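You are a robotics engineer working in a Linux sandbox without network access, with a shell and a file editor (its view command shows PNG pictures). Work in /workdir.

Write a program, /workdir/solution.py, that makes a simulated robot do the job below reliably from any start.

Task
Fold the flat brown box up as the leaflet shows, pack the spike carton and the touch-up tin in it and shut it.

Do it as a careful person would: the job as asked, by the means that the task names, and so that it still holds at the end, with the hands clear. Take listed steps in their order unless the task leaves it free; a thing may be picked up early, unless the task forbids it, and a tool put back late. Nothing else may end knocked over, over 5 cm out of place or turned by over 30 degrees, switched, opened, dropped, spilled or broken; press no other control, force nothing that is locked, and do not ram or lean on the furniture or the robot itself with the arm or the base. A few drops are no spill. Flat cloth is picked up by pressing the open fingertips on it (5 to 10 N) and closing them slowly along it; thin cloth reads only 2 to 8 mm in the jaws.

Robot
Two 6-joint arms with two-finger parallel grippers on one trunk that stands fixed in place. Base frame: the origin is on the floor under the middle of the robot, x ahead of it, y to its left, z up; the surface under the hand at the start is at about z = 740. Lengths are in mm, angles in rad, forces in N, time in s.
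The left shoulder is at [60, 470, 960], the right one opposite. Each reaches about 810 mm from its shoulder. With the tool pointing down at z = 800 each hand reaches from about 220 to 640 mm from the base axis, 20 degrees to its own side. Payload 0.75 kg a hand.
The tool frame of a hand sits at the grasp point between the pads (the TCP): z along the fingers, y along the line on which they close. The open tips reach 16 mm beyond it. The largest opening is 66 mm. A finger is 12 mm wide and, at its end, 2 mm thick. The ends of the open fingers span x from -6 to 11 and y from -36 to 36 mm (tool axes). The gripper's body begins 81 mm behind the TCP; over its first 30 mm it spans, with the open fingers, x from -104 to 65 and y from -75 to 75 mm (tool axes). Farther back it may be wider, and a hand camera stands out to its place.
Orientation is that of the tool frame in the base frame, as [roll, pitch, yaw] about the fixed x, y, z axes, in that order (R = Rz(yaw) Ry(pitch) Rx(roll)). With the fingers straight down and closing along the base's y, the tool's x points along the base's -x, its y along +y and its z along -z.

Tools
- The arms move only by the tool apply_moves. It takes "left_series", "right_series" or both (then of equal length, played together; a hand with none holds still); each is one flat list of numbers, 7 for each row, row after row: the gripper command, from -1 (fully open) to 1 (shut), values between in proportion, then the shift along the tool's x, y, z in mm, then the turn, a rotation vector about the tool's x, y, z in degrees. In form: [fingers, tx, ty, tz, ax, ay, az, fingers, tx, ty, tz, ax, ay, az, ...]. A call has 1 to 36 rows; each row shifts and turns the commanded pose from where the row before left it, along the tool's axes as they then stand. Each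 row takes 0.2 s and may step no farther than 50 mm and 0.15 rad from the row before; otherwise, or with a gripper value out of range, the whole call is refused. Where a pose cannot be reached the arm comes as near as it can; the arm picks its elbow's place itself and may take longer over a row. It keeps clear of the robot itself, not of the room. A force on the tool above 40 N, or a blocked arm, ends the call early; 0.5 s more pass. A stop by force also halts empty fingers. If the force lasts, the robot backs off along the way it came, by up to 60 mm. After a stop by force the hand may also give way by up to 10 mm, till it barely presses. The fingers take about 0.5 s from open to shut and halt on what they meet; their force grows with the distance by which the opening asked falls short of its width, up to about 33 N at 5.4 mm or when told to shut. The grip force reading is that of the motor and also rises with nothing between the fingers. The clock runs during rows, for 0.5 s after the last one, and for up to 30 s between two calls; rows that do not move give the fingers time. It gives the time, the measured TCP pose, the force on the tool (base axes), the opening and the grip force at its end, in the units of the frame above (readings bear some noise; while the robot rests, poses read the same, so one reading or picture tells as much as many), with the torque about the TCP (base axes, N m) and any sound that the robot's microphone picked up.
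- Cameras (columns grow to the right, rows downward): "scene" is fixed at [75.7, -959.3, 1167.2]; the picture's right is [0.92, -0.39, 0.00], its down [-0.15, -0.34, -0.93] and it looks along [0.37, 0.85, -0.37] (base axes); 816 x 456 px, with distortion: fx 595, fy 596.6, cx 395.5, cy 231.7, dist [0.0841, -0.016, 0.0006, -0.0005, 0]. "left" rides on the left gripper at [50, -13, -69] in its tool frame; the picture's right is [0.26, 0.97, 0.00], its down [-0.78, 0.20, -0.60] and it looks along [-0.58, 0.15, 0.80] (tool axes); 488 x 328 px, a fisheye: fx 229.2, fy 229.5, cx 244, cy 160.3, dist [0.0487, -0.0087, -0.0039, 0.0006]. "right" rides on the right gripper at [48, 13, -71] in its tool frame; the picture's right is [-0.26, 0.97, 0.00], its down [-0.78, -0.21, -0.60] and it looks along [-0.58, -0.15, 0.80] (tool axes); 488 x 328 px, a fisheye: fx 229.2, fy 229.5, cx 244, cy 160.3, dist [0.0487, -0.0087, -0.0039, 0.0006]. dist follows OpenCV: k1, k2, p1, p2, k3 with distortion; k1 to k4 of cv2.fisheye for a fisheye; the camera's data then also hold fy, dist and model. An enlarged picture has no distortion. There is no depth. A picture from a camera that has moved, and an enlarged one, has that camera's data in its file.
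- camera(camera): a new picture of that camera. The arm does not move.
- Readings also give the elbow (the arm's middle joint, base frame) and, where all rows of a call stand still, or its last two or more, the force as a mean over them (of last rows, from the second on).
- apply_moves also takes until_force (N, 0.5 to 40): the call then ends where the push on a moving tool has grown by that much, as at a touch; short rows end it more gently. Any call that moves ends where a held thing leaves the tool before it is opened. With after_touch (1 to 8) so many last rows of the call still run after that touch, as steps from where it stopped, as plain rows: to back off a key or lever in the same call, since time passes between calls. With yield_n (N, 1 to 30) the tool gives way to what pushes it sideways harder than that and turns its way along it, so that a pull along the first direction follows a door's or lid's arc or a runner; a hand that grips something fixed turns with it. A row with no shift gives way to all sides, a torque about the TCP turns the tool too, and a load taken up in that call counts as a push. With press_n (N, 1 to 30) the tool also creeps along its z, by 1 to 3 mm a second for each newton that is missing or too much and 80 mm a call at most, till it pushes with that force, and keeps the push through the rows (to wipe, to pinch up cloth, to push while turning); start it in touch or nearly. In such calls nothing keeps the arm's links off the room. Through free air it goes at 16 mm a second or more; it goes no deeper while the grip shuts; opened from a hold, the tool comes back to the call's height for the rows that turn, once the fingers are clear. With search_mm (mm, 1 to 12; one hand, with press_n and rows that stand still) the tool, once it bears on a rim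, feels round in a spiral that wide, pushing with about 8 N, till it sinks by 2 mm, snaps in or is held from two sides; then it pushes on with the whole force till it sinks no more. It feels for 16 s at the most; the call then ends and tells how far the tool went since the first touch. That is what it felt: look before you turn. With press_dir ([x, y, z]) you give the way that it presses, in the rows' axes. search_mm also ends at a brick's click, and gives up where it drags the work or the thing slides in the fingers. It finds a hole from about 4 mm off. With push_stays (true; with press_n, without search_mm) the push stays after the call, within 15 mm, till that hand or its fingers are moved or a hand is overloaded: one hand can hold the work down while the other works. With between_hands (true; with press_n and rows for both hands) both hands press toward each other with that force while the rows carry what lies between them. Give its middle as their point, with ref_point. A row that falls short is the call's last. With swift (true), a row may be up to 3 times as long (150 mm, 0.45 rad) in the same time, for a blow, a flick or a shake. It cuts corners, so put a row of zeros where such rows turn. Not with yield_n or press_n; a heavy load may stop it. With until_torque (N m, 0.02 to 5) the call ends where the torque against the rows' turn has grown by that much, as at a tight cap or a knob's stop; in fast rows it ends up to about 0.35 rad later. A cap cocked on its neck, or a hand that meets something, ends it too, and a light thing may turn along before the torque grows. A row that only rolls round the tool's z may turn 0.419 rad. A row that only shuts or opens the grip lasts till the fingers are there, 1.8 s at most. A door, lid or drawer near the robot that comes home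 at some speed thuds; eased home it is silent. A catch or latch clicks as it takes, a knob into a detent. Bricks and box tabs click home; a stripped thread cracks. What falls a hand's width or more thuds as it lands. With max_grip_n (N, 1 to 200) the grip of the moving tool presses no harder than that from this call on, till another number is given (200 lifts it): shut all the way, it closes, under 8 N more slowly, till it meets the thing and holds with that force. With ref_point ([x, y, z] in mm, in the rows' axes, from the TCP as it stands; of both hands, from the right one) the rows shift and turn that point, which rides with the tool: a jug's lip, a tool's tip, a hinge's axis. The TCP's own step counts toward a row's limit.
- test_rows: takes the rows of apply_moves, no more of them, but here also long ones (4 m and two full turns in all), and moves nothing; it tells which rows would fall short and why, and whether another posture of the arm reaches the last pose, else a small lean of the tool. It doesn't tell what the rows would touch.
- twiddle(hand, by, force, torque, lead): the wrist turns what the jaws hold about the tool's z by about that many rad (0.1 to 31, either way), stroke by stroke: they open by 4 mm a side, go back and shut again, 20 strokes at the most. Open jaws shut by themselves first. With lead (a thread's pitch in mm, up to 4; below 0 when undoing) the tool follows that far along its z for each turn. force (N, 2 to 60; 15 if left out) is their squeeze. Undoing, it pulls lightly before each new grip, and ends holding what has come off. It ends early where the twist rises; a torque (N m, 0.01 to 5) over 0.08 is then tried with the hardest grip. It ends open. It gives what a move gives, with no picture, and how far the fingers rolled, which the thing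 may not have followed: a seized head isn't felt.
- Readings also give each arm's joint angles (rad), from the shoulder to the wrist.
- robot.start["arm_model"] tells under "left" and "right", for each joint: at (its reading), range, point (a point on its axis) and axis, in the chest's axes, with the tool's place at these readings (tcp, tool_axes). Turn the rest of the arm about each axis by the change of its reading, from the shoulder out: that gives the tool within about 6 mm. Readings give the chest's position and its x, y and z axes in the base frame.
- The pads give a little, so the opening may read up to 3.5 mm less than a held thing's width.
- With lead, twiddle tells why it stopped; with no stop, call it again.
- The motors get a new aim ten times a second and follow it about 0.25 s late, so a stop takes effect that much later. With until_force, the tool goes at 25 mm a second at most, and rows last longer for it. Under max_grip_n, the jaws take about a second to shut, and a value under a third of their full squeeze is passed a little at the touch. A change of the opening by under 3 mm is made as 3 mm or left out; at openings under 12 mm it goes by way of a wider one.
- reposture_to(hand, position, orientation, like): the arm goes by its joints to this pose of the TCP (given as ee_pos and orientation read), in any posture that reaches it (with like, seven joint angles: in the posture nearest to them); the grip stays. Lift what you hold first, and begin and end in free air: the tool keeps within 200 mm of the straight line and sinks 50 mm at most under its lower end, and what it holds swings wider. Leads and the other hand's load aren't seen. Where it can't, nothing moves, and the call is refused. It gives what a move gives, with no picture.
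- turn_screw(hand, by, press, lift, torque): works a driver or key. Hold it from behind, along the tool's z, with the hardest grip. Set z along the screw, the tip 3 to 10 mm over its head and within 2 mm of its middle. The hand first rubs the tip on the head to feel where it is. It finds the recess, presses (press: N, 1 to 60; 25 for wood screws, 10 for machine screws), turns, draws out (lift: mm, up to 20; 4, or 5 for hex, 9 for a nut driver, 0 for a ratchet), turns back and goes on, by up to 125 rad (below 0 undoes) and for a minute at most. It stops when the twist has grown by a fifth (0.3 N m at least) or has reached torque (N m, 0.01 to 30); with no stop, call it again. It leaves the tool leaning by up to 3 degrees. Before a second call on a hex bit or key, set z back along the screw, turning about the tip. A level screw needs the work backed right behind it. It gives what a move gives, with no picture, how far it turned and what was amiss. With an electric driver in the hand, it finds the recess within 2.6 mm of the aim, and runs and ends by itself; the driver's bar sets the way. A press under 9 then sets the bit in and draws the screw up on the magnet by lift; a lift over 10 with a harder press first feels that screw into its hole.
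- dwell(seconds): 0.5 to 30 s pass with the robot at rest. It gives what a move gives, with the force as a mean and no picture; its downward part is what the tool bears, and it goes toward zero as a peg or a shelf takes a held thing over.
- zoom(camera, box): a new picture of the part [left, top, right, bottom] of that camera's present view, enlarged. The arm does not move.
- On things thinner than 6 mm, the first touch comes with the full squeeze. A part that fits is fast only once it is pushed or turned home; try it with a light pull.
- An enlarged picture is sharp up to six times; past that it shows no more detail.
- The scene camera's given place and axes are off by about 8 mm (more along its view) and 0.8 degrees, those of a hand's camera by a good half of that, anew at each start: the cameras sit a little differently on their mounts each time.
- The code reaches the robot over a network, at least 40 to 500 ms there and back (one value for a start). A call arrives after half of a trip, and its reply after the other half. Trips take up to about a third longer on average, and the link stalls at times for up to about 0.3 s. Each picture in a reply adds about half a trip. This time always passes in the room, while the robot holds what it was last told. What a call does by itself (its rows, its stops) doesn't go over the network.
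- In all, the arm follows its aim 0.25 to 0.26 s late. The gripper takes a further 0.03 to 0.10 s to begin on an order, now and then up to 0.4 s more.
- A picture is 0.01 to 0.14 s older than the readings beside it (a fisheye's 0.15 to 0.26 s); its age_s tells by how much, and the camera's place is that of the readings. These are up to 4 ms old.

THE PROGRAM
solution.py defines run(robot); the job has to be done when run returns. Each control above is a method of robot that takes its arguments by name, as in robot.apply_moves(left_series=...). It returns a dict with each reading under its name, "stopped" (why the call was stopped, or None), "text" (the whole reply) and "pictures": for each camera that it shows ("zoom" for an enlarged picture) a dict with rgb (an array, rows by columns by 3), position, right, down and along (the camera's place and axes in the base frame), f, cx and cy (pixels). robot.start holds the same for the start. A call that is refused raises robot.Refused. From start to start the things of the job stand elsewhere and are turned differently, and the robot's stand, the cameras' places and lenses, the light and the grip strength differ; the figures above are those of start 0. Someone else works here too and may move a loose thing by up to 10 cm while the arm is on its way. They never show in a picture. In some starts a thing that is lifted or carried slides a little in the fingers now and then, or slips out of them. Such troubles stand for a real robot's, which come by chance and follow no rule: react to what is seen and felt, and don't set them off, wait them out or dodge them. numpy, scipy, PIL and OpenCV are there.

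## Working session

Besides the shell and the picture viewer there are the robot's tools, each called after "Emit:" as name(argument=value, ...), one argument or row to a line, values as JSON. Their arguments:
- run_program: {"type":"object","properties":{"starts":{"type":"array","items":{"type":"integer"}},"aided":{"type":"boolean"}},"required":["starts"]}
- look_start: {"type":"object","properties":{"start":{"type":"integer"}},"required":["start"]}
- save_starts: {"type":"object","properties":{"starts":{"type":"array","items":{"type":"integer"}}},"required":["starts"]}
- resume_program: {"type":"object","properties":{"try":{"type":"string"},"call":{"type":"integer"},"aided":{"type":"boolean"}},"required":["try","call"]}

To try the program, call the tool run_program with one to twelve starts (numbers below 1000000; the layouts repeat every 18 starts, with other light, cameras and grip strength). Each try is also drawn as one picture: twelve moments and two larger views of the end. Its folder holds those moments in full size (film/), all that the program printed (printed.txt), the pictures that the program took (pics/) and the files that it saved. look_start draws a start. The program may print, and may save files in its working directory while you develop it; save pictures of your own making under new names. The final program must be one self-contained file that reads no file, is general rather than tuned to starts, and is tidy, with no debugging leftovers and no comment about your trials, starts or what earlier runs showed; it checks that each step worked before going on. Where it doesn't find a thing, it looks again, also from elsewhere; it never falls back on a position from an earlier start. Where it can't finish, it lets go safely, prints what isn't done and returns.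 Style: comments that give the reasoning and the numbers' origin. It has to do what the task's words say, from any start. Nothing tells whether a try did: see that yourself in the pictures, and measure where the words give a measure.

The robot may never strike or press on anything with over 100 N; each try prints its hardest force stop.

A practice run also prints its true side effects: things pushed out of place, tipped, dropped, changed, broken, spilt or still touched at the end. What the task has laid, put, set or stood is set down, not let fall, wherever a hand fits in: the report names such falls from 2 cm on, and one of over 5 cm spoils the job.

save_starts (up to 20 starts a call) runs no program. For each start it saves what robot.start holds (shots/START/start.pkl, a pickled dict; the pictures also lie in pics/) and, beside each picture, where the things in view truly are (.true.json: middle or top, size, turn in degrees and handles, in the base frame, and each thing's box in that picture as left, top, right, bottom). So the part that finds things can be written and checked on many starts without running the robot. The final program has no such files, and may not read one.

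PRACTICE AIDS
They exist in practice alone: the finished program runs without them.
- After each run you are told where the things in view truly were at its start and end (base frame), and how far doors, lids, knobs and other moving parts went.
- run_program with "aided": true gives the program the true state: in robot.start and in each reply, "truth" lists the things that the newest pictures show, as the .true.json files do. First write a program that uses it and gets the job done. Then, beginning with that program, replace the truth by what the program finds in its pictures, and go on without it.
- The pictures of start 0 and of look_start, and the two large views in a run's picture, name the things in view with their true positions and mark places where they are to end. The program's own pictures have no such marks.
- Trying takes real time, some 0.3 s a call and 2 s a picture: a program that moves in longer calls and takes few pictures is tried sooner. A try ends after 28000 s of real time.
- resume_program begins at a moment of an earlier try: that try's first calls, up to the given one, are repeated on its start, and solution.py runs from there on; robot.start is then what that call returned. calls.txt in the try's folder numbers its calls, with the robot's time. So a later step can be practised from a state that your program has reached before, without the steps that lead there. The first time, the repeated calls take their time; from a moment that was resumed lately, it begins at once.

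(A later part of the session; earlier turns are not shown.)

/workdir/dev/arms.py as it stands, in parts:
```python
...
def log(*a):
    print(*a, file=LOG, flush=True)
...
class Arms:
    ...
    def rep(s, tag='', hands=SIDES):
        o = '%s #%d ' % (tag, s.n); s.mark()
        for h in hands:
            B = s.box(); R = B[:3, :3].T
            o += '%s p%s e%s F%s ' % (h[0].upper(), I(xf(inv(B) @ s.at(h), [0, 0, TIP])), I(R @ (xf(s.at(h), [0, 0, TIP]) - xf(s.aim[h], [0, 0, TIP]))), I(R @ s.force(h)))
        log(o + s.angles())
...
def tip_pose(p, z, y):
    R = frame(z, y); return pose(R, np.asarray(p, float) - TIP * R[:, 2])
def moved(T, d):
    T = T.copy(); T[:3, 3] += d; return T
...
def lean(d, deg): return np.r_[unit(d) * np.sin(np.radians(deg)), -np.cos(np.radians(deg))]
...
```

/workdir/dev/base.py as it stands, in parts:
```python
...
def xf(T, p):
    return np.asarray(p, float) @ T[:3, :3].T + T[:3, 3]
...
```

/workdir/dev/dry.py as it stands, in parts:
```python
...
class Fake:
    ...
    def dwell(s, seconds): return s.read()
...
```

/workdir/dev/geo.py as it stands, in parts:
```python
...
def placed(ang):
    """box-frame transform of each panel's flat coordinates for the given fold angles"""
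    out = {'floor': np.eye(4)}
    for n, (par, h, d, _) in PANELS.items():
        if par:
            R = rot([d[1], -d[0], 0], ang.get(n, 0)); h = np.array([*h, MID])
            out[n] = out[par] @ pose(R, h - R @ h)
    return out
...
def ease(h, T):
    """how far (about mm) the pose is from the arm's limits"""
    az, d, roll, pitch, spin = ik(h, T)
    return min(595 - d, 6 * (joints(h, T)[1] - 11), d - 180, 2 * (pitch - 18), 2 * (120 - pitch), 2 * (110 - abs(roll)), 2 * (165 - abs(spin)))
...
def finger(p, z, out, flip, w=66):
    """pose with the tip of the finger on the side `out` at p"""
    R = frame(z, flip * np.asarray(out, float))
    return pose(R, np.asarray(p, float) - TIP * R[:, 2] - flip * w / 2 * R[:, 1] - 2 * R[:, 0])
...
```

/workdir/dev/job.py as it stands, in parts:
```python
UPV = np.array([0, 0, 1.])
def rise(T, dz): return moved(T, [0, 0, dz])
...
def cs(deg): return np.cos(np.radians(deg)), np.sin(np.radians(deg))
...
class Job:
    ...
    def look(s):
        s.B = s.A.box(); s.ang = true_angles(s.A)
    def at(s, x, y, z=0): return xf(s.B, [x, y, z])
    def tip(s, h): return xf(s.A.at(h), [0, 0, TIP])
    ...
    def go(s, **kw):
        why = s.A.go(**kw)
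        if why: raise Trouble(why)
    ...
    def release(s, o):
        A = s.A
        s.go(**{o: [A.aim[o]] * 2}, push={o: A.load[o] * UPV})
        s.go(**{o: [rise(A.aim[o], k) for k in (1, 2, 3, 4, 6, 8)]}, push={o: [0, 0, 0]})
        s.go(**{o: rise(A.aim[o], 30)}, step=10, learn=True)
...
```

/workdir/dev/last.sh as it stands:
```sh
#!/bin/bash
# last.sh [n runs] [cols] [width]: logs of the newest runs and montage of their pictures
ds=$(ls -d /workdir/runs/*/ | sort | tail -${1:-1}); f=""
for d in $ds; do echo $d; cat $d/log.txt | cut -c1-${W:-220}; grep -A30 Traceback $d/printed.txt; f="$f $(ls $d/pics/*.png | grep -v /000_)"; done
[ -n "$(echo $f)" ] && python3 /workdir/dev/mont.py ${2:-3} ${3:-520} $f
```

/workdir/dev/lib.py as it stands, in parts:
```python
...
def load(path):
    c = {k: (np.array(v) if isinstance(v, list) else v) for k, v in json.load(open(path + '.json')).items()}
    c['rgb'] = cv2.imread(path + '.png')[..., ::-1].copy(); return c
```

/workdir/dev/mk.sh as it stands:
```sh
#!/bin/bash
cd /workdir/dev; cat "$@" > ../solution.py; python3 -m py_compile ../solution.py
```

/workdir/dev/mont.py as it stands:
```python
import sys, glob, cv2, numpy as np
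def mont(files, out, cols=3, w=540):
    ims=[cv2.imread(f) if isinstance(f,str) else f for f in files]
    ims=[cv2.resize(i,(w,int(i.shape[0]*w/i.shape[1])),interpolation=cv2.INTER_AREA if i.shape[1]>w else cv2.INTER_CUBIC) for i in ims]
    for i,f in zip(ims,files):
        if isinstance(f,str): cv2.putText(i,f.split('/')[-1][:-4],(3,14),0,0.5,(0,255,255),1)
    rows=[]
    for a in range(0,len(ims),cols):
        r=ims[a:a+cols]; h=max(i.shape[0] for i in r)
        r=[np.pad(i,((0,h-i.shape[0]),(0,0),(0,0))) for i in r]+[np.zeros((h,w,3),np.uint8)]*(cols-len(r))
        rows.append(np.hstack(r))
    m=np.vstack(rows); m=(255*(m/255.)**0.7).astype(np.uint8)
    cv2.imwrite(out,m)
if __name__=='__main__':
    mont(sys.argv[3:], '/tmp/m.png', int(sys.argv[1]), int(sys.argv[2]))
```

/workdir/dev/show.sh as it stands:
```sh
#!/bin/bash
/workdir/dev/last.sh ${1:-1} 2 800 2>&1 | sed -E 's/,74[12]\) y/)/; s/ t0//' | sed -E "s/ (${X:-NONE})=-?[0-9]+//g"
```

Emit:
resume_program(
  try="060_start3",
  call=273,
  aided=true,
)

```text
start 3: the program ran to its end; ended at 825 s after 35 calls; force stops 0; side effects: kit box lid is still touched; picture: runs/061_start3/film.png
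truly, at the start (base frame, mm): flat brown box middle [442.0, 9.0, 742.0], turned -164.0 degrees; spike carton middle [620.0, 271.0, 750.0], turned 24.0 degrees; flat brown box inside top [442.0, 8.0, 743.0], turned -164.0 degrees; touch-up tin middle [347.0, 264.0, 750.0], turned 120.0 degrees; flat brown box right side middle [333.0, -23.0, 742.0], turned to -0.0 degrees (shut 90.0, open 0.0); flat brown box right front ear middle [303.0, 81.0, 742.0], turned to -0.0 degrees (shut 90.0, open 0.0); flat brown box right back ear middle [364.0, -126.0, 742.0], turned to -0.0 degrees (shut 90.0, open 0.0); flat brown box inner wall middle [395.0, 170.0, 742.0], turned to 0.0 degrees (shut 90.0, open 0.0); flat brown box wall top middle [403.0, 142.0, 742.0], turned to -0.0 degrees (shut 90.0, open 0.0); flat brown box front wall middle [411.0, 113.0, 742.0], turned to 0.0 degrees (shut 90.0, open 0.0); flat brown box back wall middle [473.0, -94.0, 742.0], turned to -0.1 degrees (shut 90.0, open 0.0); flat brown box right lid wing middle [404.0, -225.0, 741.0], turned to -0.0 degrees (shut 90.0, open 0.0); flat brown box left front ear middle [520.0, 144.0, 742.0], turned to -0.0 degrees (shut 90.0, open 0.0); flat brown box left side middle [551.0, 41.0, 742.0], turned to -0.0 degrees (shut 90.0, open 0.0); flat brown box lid middle [502.0, -193.0, 741.0], turned to 0.1 degrees (shut 90.0, open 0.0); flat brown box left back ear middle [581.0, -62.0, 742.0], turned to -0.0 degrees (shut 90.0, open 0.0)
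truly, at the end (base frame, mm): flat brown box middle [402.0, 142.0, 741.0], turned 180.0 degrees; spike carton middle [620.0, 271.0, 750.0], turned 24.0 degrees; touch-up tin middle [347.0, 264.0, 750.0], turned 120.0 degrees; flat brown box lid middle [401.0, 38.0, 862.0], turned to 38.2 degrees (shut 90.0, open 0.0); flat brown box left lid wing middle [481.0, 58.0, 864.0], turned to 98.2 degrees (shut 90.0, open 0.0); flat brown box back wall middle [401.0, 46.0, 764.0], turned to 56.7 degrees (shut 90.0, open 0.0); flat brown box wall top middle [402.0, 221.0, 795.0], turned to 85.5 degrees (shut 90.0, open 0.0); flat brown box lid flap middle [402.0, 66.0, 939.0], turned to 81.9 degrees (shut 90.0, open 0.0); flat brown box left back ear middle [459.0, 62.0, 769.0], turned to 87.0 degrees (shut 90.0, open 0.0); flat brown box right lid wing middle [321.0, 59.0, 864.0], turned to 92.8 degrees (shut 90.0, open 0.0); flat brown box right back ear middle [344.0, 62.0, 769.0], turned to 87.0 degrees (shut 90.0, open 0.0); flat brown box inner wall middle [402.0, 217.0, 769.0], turned to 93.7 degrees (shut 90.0, open 0.0); flat brown box front wall middle [402.0, 224.0, 768.0], turned to 89.5 degrees (shut 90.0, open 0.0); flat brown box right side middle [315.0, 142.0, 768.0], turned to 89.0 degrees (shut 90.0, open 0.0); flat brown box left side middle [489.0, 142.0, 768.0], turned to 89.0 degrees (shut 90.0, open 0.0); leaflet middle [787.0, -75.0, 873.0], turned -80.0 degrees
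truly, parts that move: flat brown box right side turns from 90 (shut) to 0 (open) degrees: -0 at the start, -0 to 90.2 on the way, 89 at the end; flat brown box right front ear turns from 90 (shut) to 0 (open) degrees: -0 at the start, -0 to 90.4 on the way, 89.6 at the end; flat brown box right back ear turns from 90 (shut) to 0 (open) degrees: -0 at the start, -0 to 90.1 on the way, 87 at the end; flat brown box inner wall turns from 90 (shut) to 0 (open) degrees: 0 at the start, 0 to 93.8 on the way, 93.7 at the end; flat brown box wall top turns from 90 (shut) to 0 (open) degrees: -0 at the start, -0 to 94.7 on the way, 85.5 at the end; flat brown box front wall turns from 90 (shut) to 0 (open) degrees: 0 at the start, 0 to 90.5 on the way, 89.5 at the end; flat brown box back wall turns from 90 (shut) to 0 (open) degrees: -0.1 at the start, -0.2 to 90.5 on the way, 56.7 at the end; flat brown box right lid wing turns from 90 (shut) to 0 (open) degrees: -0 at the start, -0 to 99.6 on the way, 92.8 at the end
```

```bash
cd /workdir; X='FW|IW|WT|LFE|RFE|LS|RS|LBE|RBE' dev/show.sh; python3 dev/mont.py 2 600 $(ls runs/061*/pics/*zoom.png | tail -5 | head -4)
```

```text
/workdir/runs/061_start3/
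1 0 32.64502973018726
1 25 26.624071838618136
1 50 21.107718570755743
-1 0 -24.35748422976536
-1 25 -28.655158263922033
-1 50 -29.554035919344017
1 53.5356704183648
-1 51.03746927514288
ready #276 L p(-1,-93,51) e(-4,3,7) F(4,-4,6) R p(-3,256,86) e(1,1,-3) F(4,3,2) box(404,123)-180 BW=38 LLW=99 L=6 LF=61 RLW=93 
close #277 R p(1,206,117) e(4,-4,-3) F(-1,1,-4) box(405,122)-180 BW=51 LLW=99 L=7 LF=61 RLW=93 
close #278 R p(1,158,123) e(3,-3,-5) F(5,4,2) box(405,122)-180 BW=64 LLW=99 L=9 LF=61 RLW=93 
close #279 R p(2,106,107) e(3,0,-6) F(6,7,1) box(405,122)-180 BW=82 LLW=99 L=11 LF=61 RLW=93 
close #280 R p(-1,83,84) e(0,1,-5) F(5,7,3) box(405,122)-180 BW=90 LLW=99 L=19 LF=61 RLW=93 
close #281 R p(-2,72,76) e(-2,1,-3) F(3,7,4) box(405,122)-180 BW=90 LLW=99 L=32 LF=61 RLW=93 
close #282 R p(-2,63,68) e(-2,1,-2) F(3,6,6) box(405,122)-180 BW=90 LLW=99 L=44 LF=61 RLW=93 
close #283 R p(-5,61,57) e(-7,8,-3) F(7,14,9) box(406,123)-179 BW=90 LLW=99 L=55 LF=61 RLW=93 
closed #283 L p(-3,-92,51) e(-7,4,7) F(3,-6,8) R p(-5,61,57) e(-7,8,-3) F(7,14,9) box(406,123)-179 BW=90 LLW=99 L=55 LF=61 RLW=93 
up #285 L p(-6,-73,125) e(-3,-7,-6) F(-1,-5,-6) box(401,137)-180 BW=90 LLW=99 L=47 LF=79 RLW=93 
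tuck #286 L p(-6,-50,124) e(1,7,2) F(1,-6,0) box(400,142)-178 BW=90 LLW=99 L=42 LF=105 RLW=93 
tuck #287 L p(-7,-43,119) e(3,11,3) F(1,-5,1) box(398,142)-177 BW=90 LLW=99 L=43 LF=117 RLW=93 
tuck #288 L p(-5,-35,113) e(4,12,4) F(2,-5,2) box(398,143)-177 BW=89 LLW=99 L=44 LF=126 RLW=93 
tuck #289 L p(-6,-28,109) e(4,12,3) F(1,-4,3) box(397,143)-177 BW=88 LLW=99 L=47 LF=136 RLW=93 
tuck #290 L p(-4,-21,107) e(5,13,3) F(2,-4,1) box(397,143)-177 BW=87 LLW=99 L=48 LF=144 RLW=93 
down #292 L p(2,-25,89) e(12,16,1) F(-2,0,3) R p(-5,77,54) e(3,-7,3) F(-1,-1,7) box(397,143)-177 BW=85 LLW=99 L=53 LF=131 RLW=93 
down #293 L p(2,-29,71) e(13,15,1) F(-1,-1,2) R p(-4,79,50) e(3,-5,3) F(1,2,7) box(397,143)-176 BW=84 LLW=99 L=58 LF=123 RLW=93 
down #294 L p(3,-31,56) e(14,16,1) F(1,-2,2) R p(-4,79,46) e(3,-5,3) F(1,1,8) box(397,143)-176 BW=84 LLW=99 L=64 LF=122 RLW=93 
off #296 L p(0,-19,107) e(2,2,-3) F(5,-4,-1) R p(-5,82,55) e(0,-6,12) F(4,8,16) box(403,147)-179 BW=90 LLW=99 L=36 LF=120 RLW=93 
press #298 L p(4,-17,46) e(7,4,0) F(3,-3,3) box(403,147)-179 BW=83 LLW=98 L=62 LF=129 RLW=93 
press #299 L p(3,-23,38) e(5,1,0) F(2,-4,8) box(404,144)-179 BW=84 LLW=98 L=65 LF=126 RLW=93 
rear off #300 box(404,144)-179 BW=84 LLW=98 L=65 LF=126 RLW=93 
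end #303 box(402,142)180 BW=58 LLW=98 L=38 LF=82 RLW=93 
end #304 box(402,142)180 BW=57 LLW=98 L=38 LF=82 RLW=93 
later #305 box(402,142)180 BW=57 LLW=98 L=38 LF=82 RLW=93 
later #306 box(402,142)180 BW=57 LLW=98 L=38 LF=82 RLW=93 
```

View /tmp/m.png

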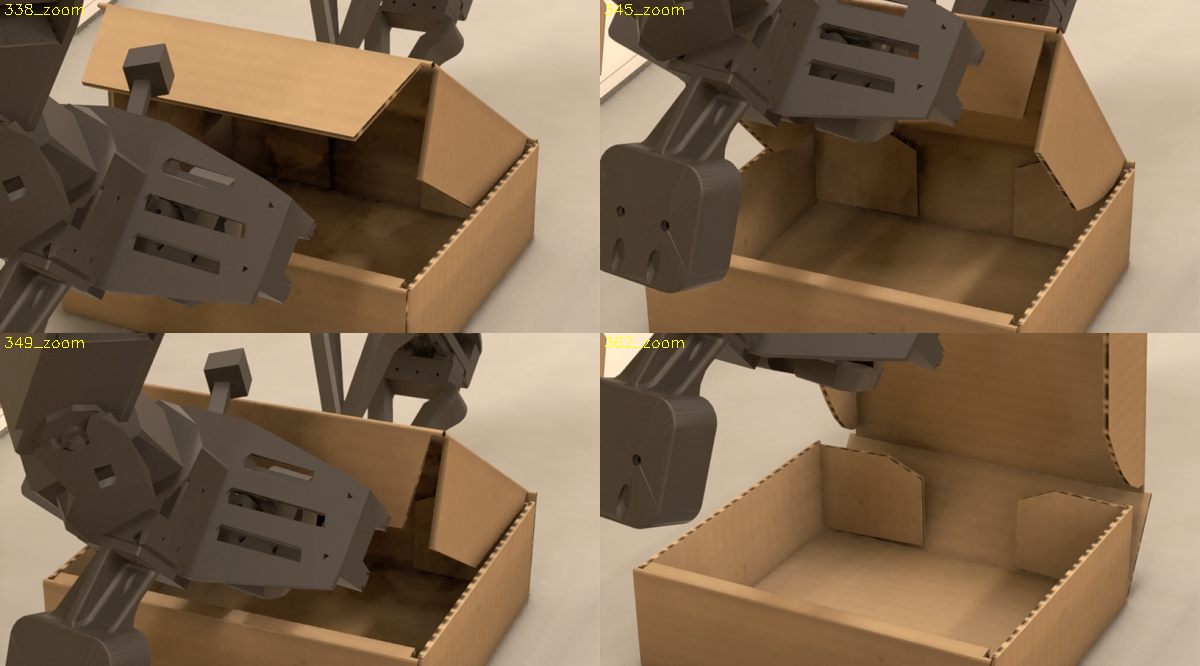

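```bash
cd /workdir/dev; cat > e28.py <<'E'
def run(robot):
    try: work(robot)
    except (Trouble, RuntimeError) as e: log('TROUBLE', e)
def work(robot):
    J = Job(robot, ('060', 273)); A = J.A; s = J
    h, o = 'right', 'left'; W = 66; Y = s.B[:3, 1]
    on = lambda b, l, r: xf(placed({'back': b, 'lid': l})['lid'], [0, 134.6 + r, -1])
    best = (-1e9,)
    for flip in (1, -1):
        for u in (0, 25):
            K = lambda p, flip=flip, u=u: s.B @ finger(np.add(p, [u, 0, 0]), lean([0, -1], 38), [0, -1, 0], flip, W)
            m = min(ease(h, K(p)) for p in (on(39, 6, 130), on(90, 12, 55), on(90, 58, 55), on(90, 90, 50))); log(flip, u, m)
            if m - u / 10 > best[0]: best = (m - u / 10, K)
    K = best[1]; best = (-1e9,)
    for flip in (1, -1):
        P = lambda y, z, t, flip=flip: s.B @ tip_pose([0, y - 2, z], lean([0, 1], t), [0, flip, 0])
        m = min(ease(o, P(*p)) for p in ((-84, 44, 45), (-110, 64, 20), (-66, 54, 20))); log(flip, m)
        if m > best[0]: best = (m, P)
    P = best[1]
    s.go(**{h: moved(A.aim[h], s.B[:3, :3] @ [0, 40, -15])})
    s.go(**{h: (K(on(39, 6, 135) + [0, 30, -20]), -1), o: (P(-110, 100, 45), 1)}, swing=True, step=20, learn=True)
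    s.go(**{o: P(-105, 42, 45)}, step=10, learn=True); s.go(**{o: P(-85, 42, 45)}, step=5, learn=True); A.rep('ready')
    s.go(**{h: [K(on(*k)) for k in ((45, 7, 135), (60, 8, 130), (74, 9, 120), (86, 11, 85), (90, 16, 65), (90, 28, 62), (90, 42, 60))]}, step=6, hold=3, learn=True); A.rep('close')
    s.go(**{h: [K(on(90, l, 58)) for l in (52, 64)]}, step=3, hold=8, learn=True); A.rep('close')
    s.go(**{o: [P(-100, 42, 45)]}, step=3, learn=True); A.rep('free')
    s.go(**{o: [P(-125, 50, 45), P(-112, 64, 20)]}, step=10, learn=True); s.go(**{o: P(-110, 64, 20)}, learn=True); A.rep('up')
    look(A, s.at(0, 0, 60), 110)
    back = lambda: (s.tip(h) - s.at(0, 0)) @ Y + 33 * cs(38)[0] - 83
    for y in (-90, -78, -70, -66):
        s.go(**{o: P(y + min(back(), 8), 64, 20)}, step=3, hold=2, learn=True); A.rep('tuck %.1f' % back())
    look(A, s.at(0, 0, 60), 110)
    top = A.aim[h]; T = A.aim[o]
    for k in (5, 10, 14, 17):
        s.go(**{o: rise(T, -min(k, 8)), h: rise(top, -k)}, step=2, hold=2, learn=True); A.rep('down')
    look(A, s.at(0, 0, 60), 110)
    s.go(**{o: [P(-75, 66, 20), P(-100, 80, 20), P(-100, 110, 20), P(-45, 110, 20)]}, step=8, learn=True); A.rep('off')
    s.go(**{o: P(-45, 80, 20)}, step=6)
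    for N in (3, 6): s.go(**{o: [A.aim[o]] * 3}, press=N, along=-UPV, hold=14); A.rep('press', [o])
    s.go(**{h: moved(A.aim[h], s.B[:3, :3] @ [0, 40, 50])}, push={h: [0, 0, 0]}, step=8); A.rep('rear off', [])
    s.release(o); A.rep('end', [])
    s.go(**{o: rise(A.aim[o], 60)}, hold=10); A.rep('end', [])
    for k in range(2): robot.dwell(seconds=30); look(A, s.at(0, 0, 60), 110); A.rep('later', [])
E
./mk.sh base.py arms.py geo.py job.py e28.py
```

```text
(no output)
```

Emit:
resume_program(
  try="060_start3",
  call=273,
  aided=true,
)

```text
start 3: the program ran to its end; ended at 822 s after 34 calls; force stops 0; side effects: none; picture: runs/062_start3/film.png
truly, at the start (base frame, mm): flat brown box middle [442.0, 9.0, 742.0], turned -164.0 degrees; spike carton middle [620.0, 271.0, 750.0], turned 24.0 degrees; flat brown box inside top [442.0, 8.0, 743.0], turned -164.0 degrees; touch-up tin middle [347.0, 264.0, 750.0], turned 120.0 degrees; flat brown box right side middle [333.0, -23.0, 742.0], turned to -0.0 degrees (shut 90.0, open 0.0); flat brown box right front ear middle [303.0, 81.0, 742.0], turned to -0.0 degrees (shut 90.0, open 0.0); flat brown box right back ear middle [364.0, -126.0, 742.0], turned to -0.0 degrees (shut 90.0, open 0.0); flat brown box inner wall middle [395.0, 170.0, 742.0], turned to 0.0 degrees (shut 90.0, open 0.0); flat brown box wall top middle [403.0, 142.0, 742.0], turned to -0.0 degrees (shut 90.0, open 0.0); flat brown box front wall middle [411.0, 113.0, 742.0], turned to 0.0 degrees (shut 90.0, open 0.0); flat brown box back wall middle [473.0, -94.0, 742.0], turned to -0.1 degrees (shut 90.0, open 0.0); flat brown box right lid wing middle [404.0, -225.0, 741.0], turned to -0.0 degrees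 (shut 90.0, open 0.0); flat brown box left front ear middle [520.0, 144.0, 742.0], turned to -0.0 degrees (shut 90.0, open 0.0); flat brown box left side middle [551.0, 41.0, 742.0], turned to -0.0 degrees (shut 90.0, open 0.0); flat brown box lid middle [502.0, -193.0, 741.0], turned to 0.1 degrees (shut 90.0, open 0.0); flat brown box left back ear middle [581.0, -62.0, 742.0], turned to -0.0 degrees (shut 90.0, open 0.0)
truly, at the end (base frame, mm): flat brown box middle [392.0, 133.0, 741.0], turned 179.0 degrees; spike carton middle [620.0, 271.0, 750.0], turned 24.0 degrees; touch-up tin middle [347.0, 264.0, 750.0], turned 120.0 degrees; flat brown box back wall middle [391.0, 50.0, 768.0], turned to 87.8 degrees (shut 90.0, open 0.0); flat brown box left back ear middle [448.0, 54.0, 768.0], turned to 89.5 degrees (shut 90.0, open 0.0); flat brown box right back ear middle [334.0, 55.0, 768.0], turned to 89.5 degrees (shut 90.0, open 0.0); flat brown box lid middle [392.0, 126.0, 791.0], turned to 94.7 degrees (shut 90.0, open 0.0); flat brown box wall top middle [393.0, 212.0, 795.0], turned to 85.4 degrees (shut 90.0, open 0.0); flat brown box inner wall middle [393.0, 208.0, 769.0], turned to 93.8 degrees (shut 90.0, open 0.0); flat brown box front wall middle [393.0, 215.0, 768.0], turned to 89.5 degrees (shut 90.0, open 0.0); flat brown box left lid wing middle [471.0, 128.0, 771.0], turned to 98.0 degrees (shut 90.0, open 0.0); flat brown box right lid wing middle [311.0, 129.0, 771.0], turned to 92.8 degrees (shut 90.0, open 0.0); flat brown box left side middle [478.0, 132.0, 768.0], turned to 89.7 degrees (shut 90.0, open 0.0); flat brown box right side middle [305.0, 134.0, 768.0], turned to 89.7 degrees (shut 90.0, open 0.0); leaflet middle [787.0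, -75.0, 873.0], turned -80.0 degrees
truly, parts that move: flat brown box right side turns from 90 (shut) to 0 (open) degrees: -0 at the start, -0 to 89.7 on the way, 89.7 at the end; flat brown box right front ear turns from 90 (shut) to 0 (open) degrees: -0 at the start, -0 to 89.7 on the way, 89.6 at the end; flat brown box right back ear turns from 90 (shut) to 0 (open) degrees: -0 at the start, -0 to 90 on the way, 89.5 at the end; flat brown box inner wall turns from 90 (shut) to 0 (open) degrees: 0 at the start, 0 to 93.8 on the way, 93.8 at the end; flat brown box wall top turns from 90 (shut) to 0 (open) degrees: -0 at the start, -0 to 85.4 on the way, 85.4 at the end; flat brown box front wall turns from 90 (shut) to 0 (open) degrees: 0 at the start, 0 to 89.5 on the way, 89.5 at the end; flat brown box back wall turns from 90 (shut) to 0 (open) degrees: -0.1 at the start, -0.1 to 90.5 on the way, 87.8 at the end; flat brown box right lid wing turns from 90 (shut) to 0 (open) degrees: -0 at the start, -0 to 92.8 on the way, 92.8 at the end
```

```bash
cd /workdir; X='FW|IW|WT|LFE|RFE|LS|RS|LBE|RBE|LLW|RLW' dev/show.sh; python3 dev/mont.py 2 600 $(ls runs/062*/pics/*zoom.png | tail -5 | head -4)
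```

```text
/workdir/runs/062_start3/
1 0 40.405687597742116
1 25 33.1850336200999
-1 0 -18.58842780857765
-1 25 -15.50661176007992
1 -23.545203565740508
-1 40.270224377619684
ready #277 L p(-3,-89,42) e(-3,-1,0) F(4,-2,3) R p(-1,277,85) e(1,2,-3) F(4,3,0) box(402,132)-179 BW=39 L=6 LF=61 
close #279 L p(-3,-88,42) e(-4,0,0) F(1,-2,2) R p(-9,72,80) e(-8,4,-1) F(5,7,3) box(403,132)-179 BW=90 L=34 LF=61 
close #280 L p(-5,-88,42) e(-5,0,0) F(2,-1,1) R p(-8,56,64) e(-3,1,2) F(4,10,4) box(400,132)180 BW=90 L=56 LF=61 
free #281 L p(-1,-98,41) e(3,2,-1) F(-4,2,-5) R p(-8,57,64) e(0,-2,2) F(4,6,3) box(397,135)180 BW=90 L=55 LF=61 
up #283 L p(-5,-111,68) e(-2,-2,4) F(2,-2,-2) R p(-8,57,64) e(0,-2,2) F(4,6,3) box(397,136)180 BW=90 L=55 LF=61 
tuck -2.9 #285 L p(0,-92,57) e(3,-1,-7) F(4,-2,2) R p(-8,57,63) e(0,-2,1) F(2,4,3) box(397,136)180 BW=90 L=55 LF=61 
tuck -2.8 #286 L p(-2,-87,61) e(-4,-9,-3) F(6,-7,-1) R p(-9,59,65) e(-2,-2,3) F(3,6,7) box(400,138)178 BW=90 L=54 LF=66 
tuck -2.7 #287 L p(-3,-72,63) e(-4,-5,-1) F(4,-7,-2) R p(-9,62,69) e(-4,-2,7) F(3,7,9) box(401,141)179 BW=90 L=48 LF=85 
tuck -3.3 #288 L p(5,-58,64) e(3,4,0) F(3,-6,0) R p(-9,62,70) e(-4,-3,8) F(3,6,7) box(401,142)179 BW=90 L=47 LF=108 
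down #290 L p(3,-55,60) e(2,4,1) F(2,-4,0) R p(-9,62,68) e(-4,-6,11) F(-2,2,10) box(401,144)179 BW=90 L=48 LF=114 
down #291 L p(3,-58,58) e(1,1,2) F(0,-3,0) R p(-8,61,67) e(-4,-7,15) F(-4,0,16) box(402,144)179 BW=90 L=50 LF=111 
down #292 L p(-2,-69,55) e(-2,-1,-1) F(3,-5,-1) R p(-6,60,44) e(1,1,-4) F(-3,-1,13) box(399,136)179 BW=86 L=77 LF=100 
down #293 L p(-3,-70,55) e(-2,-2,-1) F(0,-2,0) R p(-6,60,41) e(2,2,-4) F(0,3,10) box(398,135)179 BW=86 L=80 LF=97 
off #295 L p(-3,-44,111) e(4,4,1) F(4,-3,0) R p(-6,58,30) e(7,3,-15) F(0,0,4) box(393,132)179 BW=88 L=92 LF=88 
press #297 L p(-5,-48,54) e(3,0,0) F(-1,0,6) box(393,132)179 BW=88 L=95 LF=85 
press #298 L p(-5,-48,54) e(3,0,0) F(0,0,8) box(393,132)179 BW=88 L=95 LF=85 
rear off #299 box(393,132)179 BW=88 L=95 LF=85 
end #302 box(392,133)179 BW=88 L=95 LF=85 
end #303 box(392,133)179 BW=88 L=95 LF=85 
later #304 box(392,133)179 BW=88 L=95 LF=85 
later #305 box(392,133)179 BW=88 L=95 LF=85 
```

View /tmp/m.png

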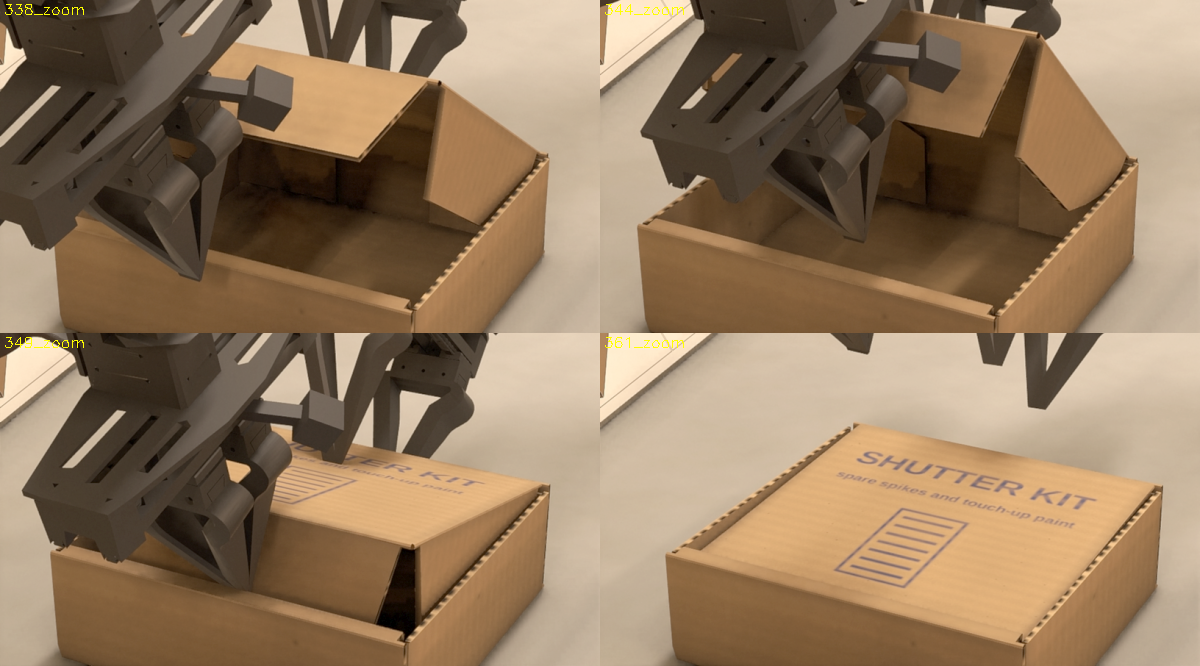

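```bash
cd /workdir; cat /tmp/top.py; cat dev/lib.py dev/off.py; cat /tmp/map4.py; python3 - <<'E'
import pickle
s=pickle.load(open('/workdir/shots/3/start.pkl','rb'))
print(s.keys()); print({k:(v if k!='rgb' else v.shape) for k,v in s['pictures']['left'].items()})
E
```

```text
exec(open('/workdir/dev/lib.py').read())
def top(c,z=740,s=2.5):
    X,Y=np.meshgrid(np.arange(850,100,-s),np.arange(480,-720,-s),indexing='ij')
    P=np.c_[X.ravel(),Y.ravel(),np.full(X.size,z)]
    uv=project(c,P).astype(np.float32); uv[(P-c['position'])@c['along']<100]=-9
    uv=uv.reshape(*X.shape,2)
    return cv2.remap(c['rgb'],uv[...,0],uv[...,1],cv2.INTER_LINEAR)
ims=[]
for i in range(18):
    st=pickle.load(open(f'/workdir/shots/{i}/start.pkl','rb'))
    im=top(st['pictures']['scene']).copy()
    px=lambda x,y:(int((480-y)/2.5),int((850-x)/2.5))
    for x in (200,400,600): cv2.line(im,px(x,480),px(x,-720),(0,90,255),1)
    for y in (-400,-200,0,200,400): cv2.line(im,px(850,y),px(100,y),(0,90,255),1)
    cv2.putText(im,str(i),(5,25),0,0.9,(255,255,0),2); ims.append(im)
for k in (0,1):
    cv2.imwrite(f'/tmp/top{k}.png',np.vstack([np.hstack(ims[9*k+3*r:9*k+3*r+3]) for r in range(3)])[...,::-1])
import sys, json, os; sys.path.insert(0, '/workdir/dev')
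for f_ in ('base.py', 'arms.py', 'geo.py'): exec(open('/workdir/dev/' + f_).read().replace("open('log.txt', 'w')", "sys.stdout"))
from mont import mont
def load(path):
    c = {k: (np.array(v) if isinstance(v, list) else v) for k, v in json.load(open(path + '.json')).items()}
    c['rgb'] = cv2.imread(path + '.png')[..., ::-1].copy(); return c
exec(open('/workdir/dev/lib.py').read()); exec(open('/workdir/dev/job.py').read())
class Off(Job):
    def __init__(s, B, ang): s.B = B; s.ang = ang
TRAY = dict(sideL=90, sideR=90, fearL=90, fearR=90, bearL=80, bearR=80, front=90, top=90, inner=90)
exec(open('/workdir/dev/off.py').read())
from multiprocessing import Pool
def f(a):
    x,y,yaw=a
    B=box_pose(x,y,yaw+180)@pose(np.eye(3),[0,-211,0]); out=[]
    for n,ang in (('wingR',{}),('wingL',{'wingR':100}),('flap',{'wingR':100,'wingL':100})):
        m,p=Off(B,{**TRAY,**ang}).plan_fold(n); out.append('%4.0f%s'%(m,p[0][0] if p else '-'))
    return '%s %s'%(a,' '.join(out))
with Pool(2) as P:
    for r in P.imap(f,[(x,y,yaw) for yaw in (0,12) for x in (370,395,420) for y in (-160,-125,-90,-40)]): print(r)
dict_keys(['stopped', 'text', 't', 'left_ee_pos', 'left_orientation', 'left_ft_force', 'left_torque', 'left_gripper_width', 'left_grip_force', 'left_joint angles', 'left_elbow', 'right_ee_pos', 'right_orientation', 'right_ft_force', 'right_torque', 'right_gripper_width', 'right_grip_force', 'right_joint angles', 'right_elbow', 'chest position', 'chest axes', 'pictures', 'arm_model'])
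{'position': array([ 286.2,  284.3, 1104.3]), 'right': array([-0.2521,  0.9677,  0.0093]), 'down': array([0.7819, 0.198 , 0.5911]), 'along': array([ 0.5701,  0.1562, -0.8065]), 'f': 229.2, 'cx': 244.0, 'cy': 160.3, 'fy': 229.5, 'dist': array([ 0.0487, -0.0087, -0.0039,  0.0006]), 'model': 'fisheye', 'age_s': 0.197, 'rgb': (328, 488, 3)}
```

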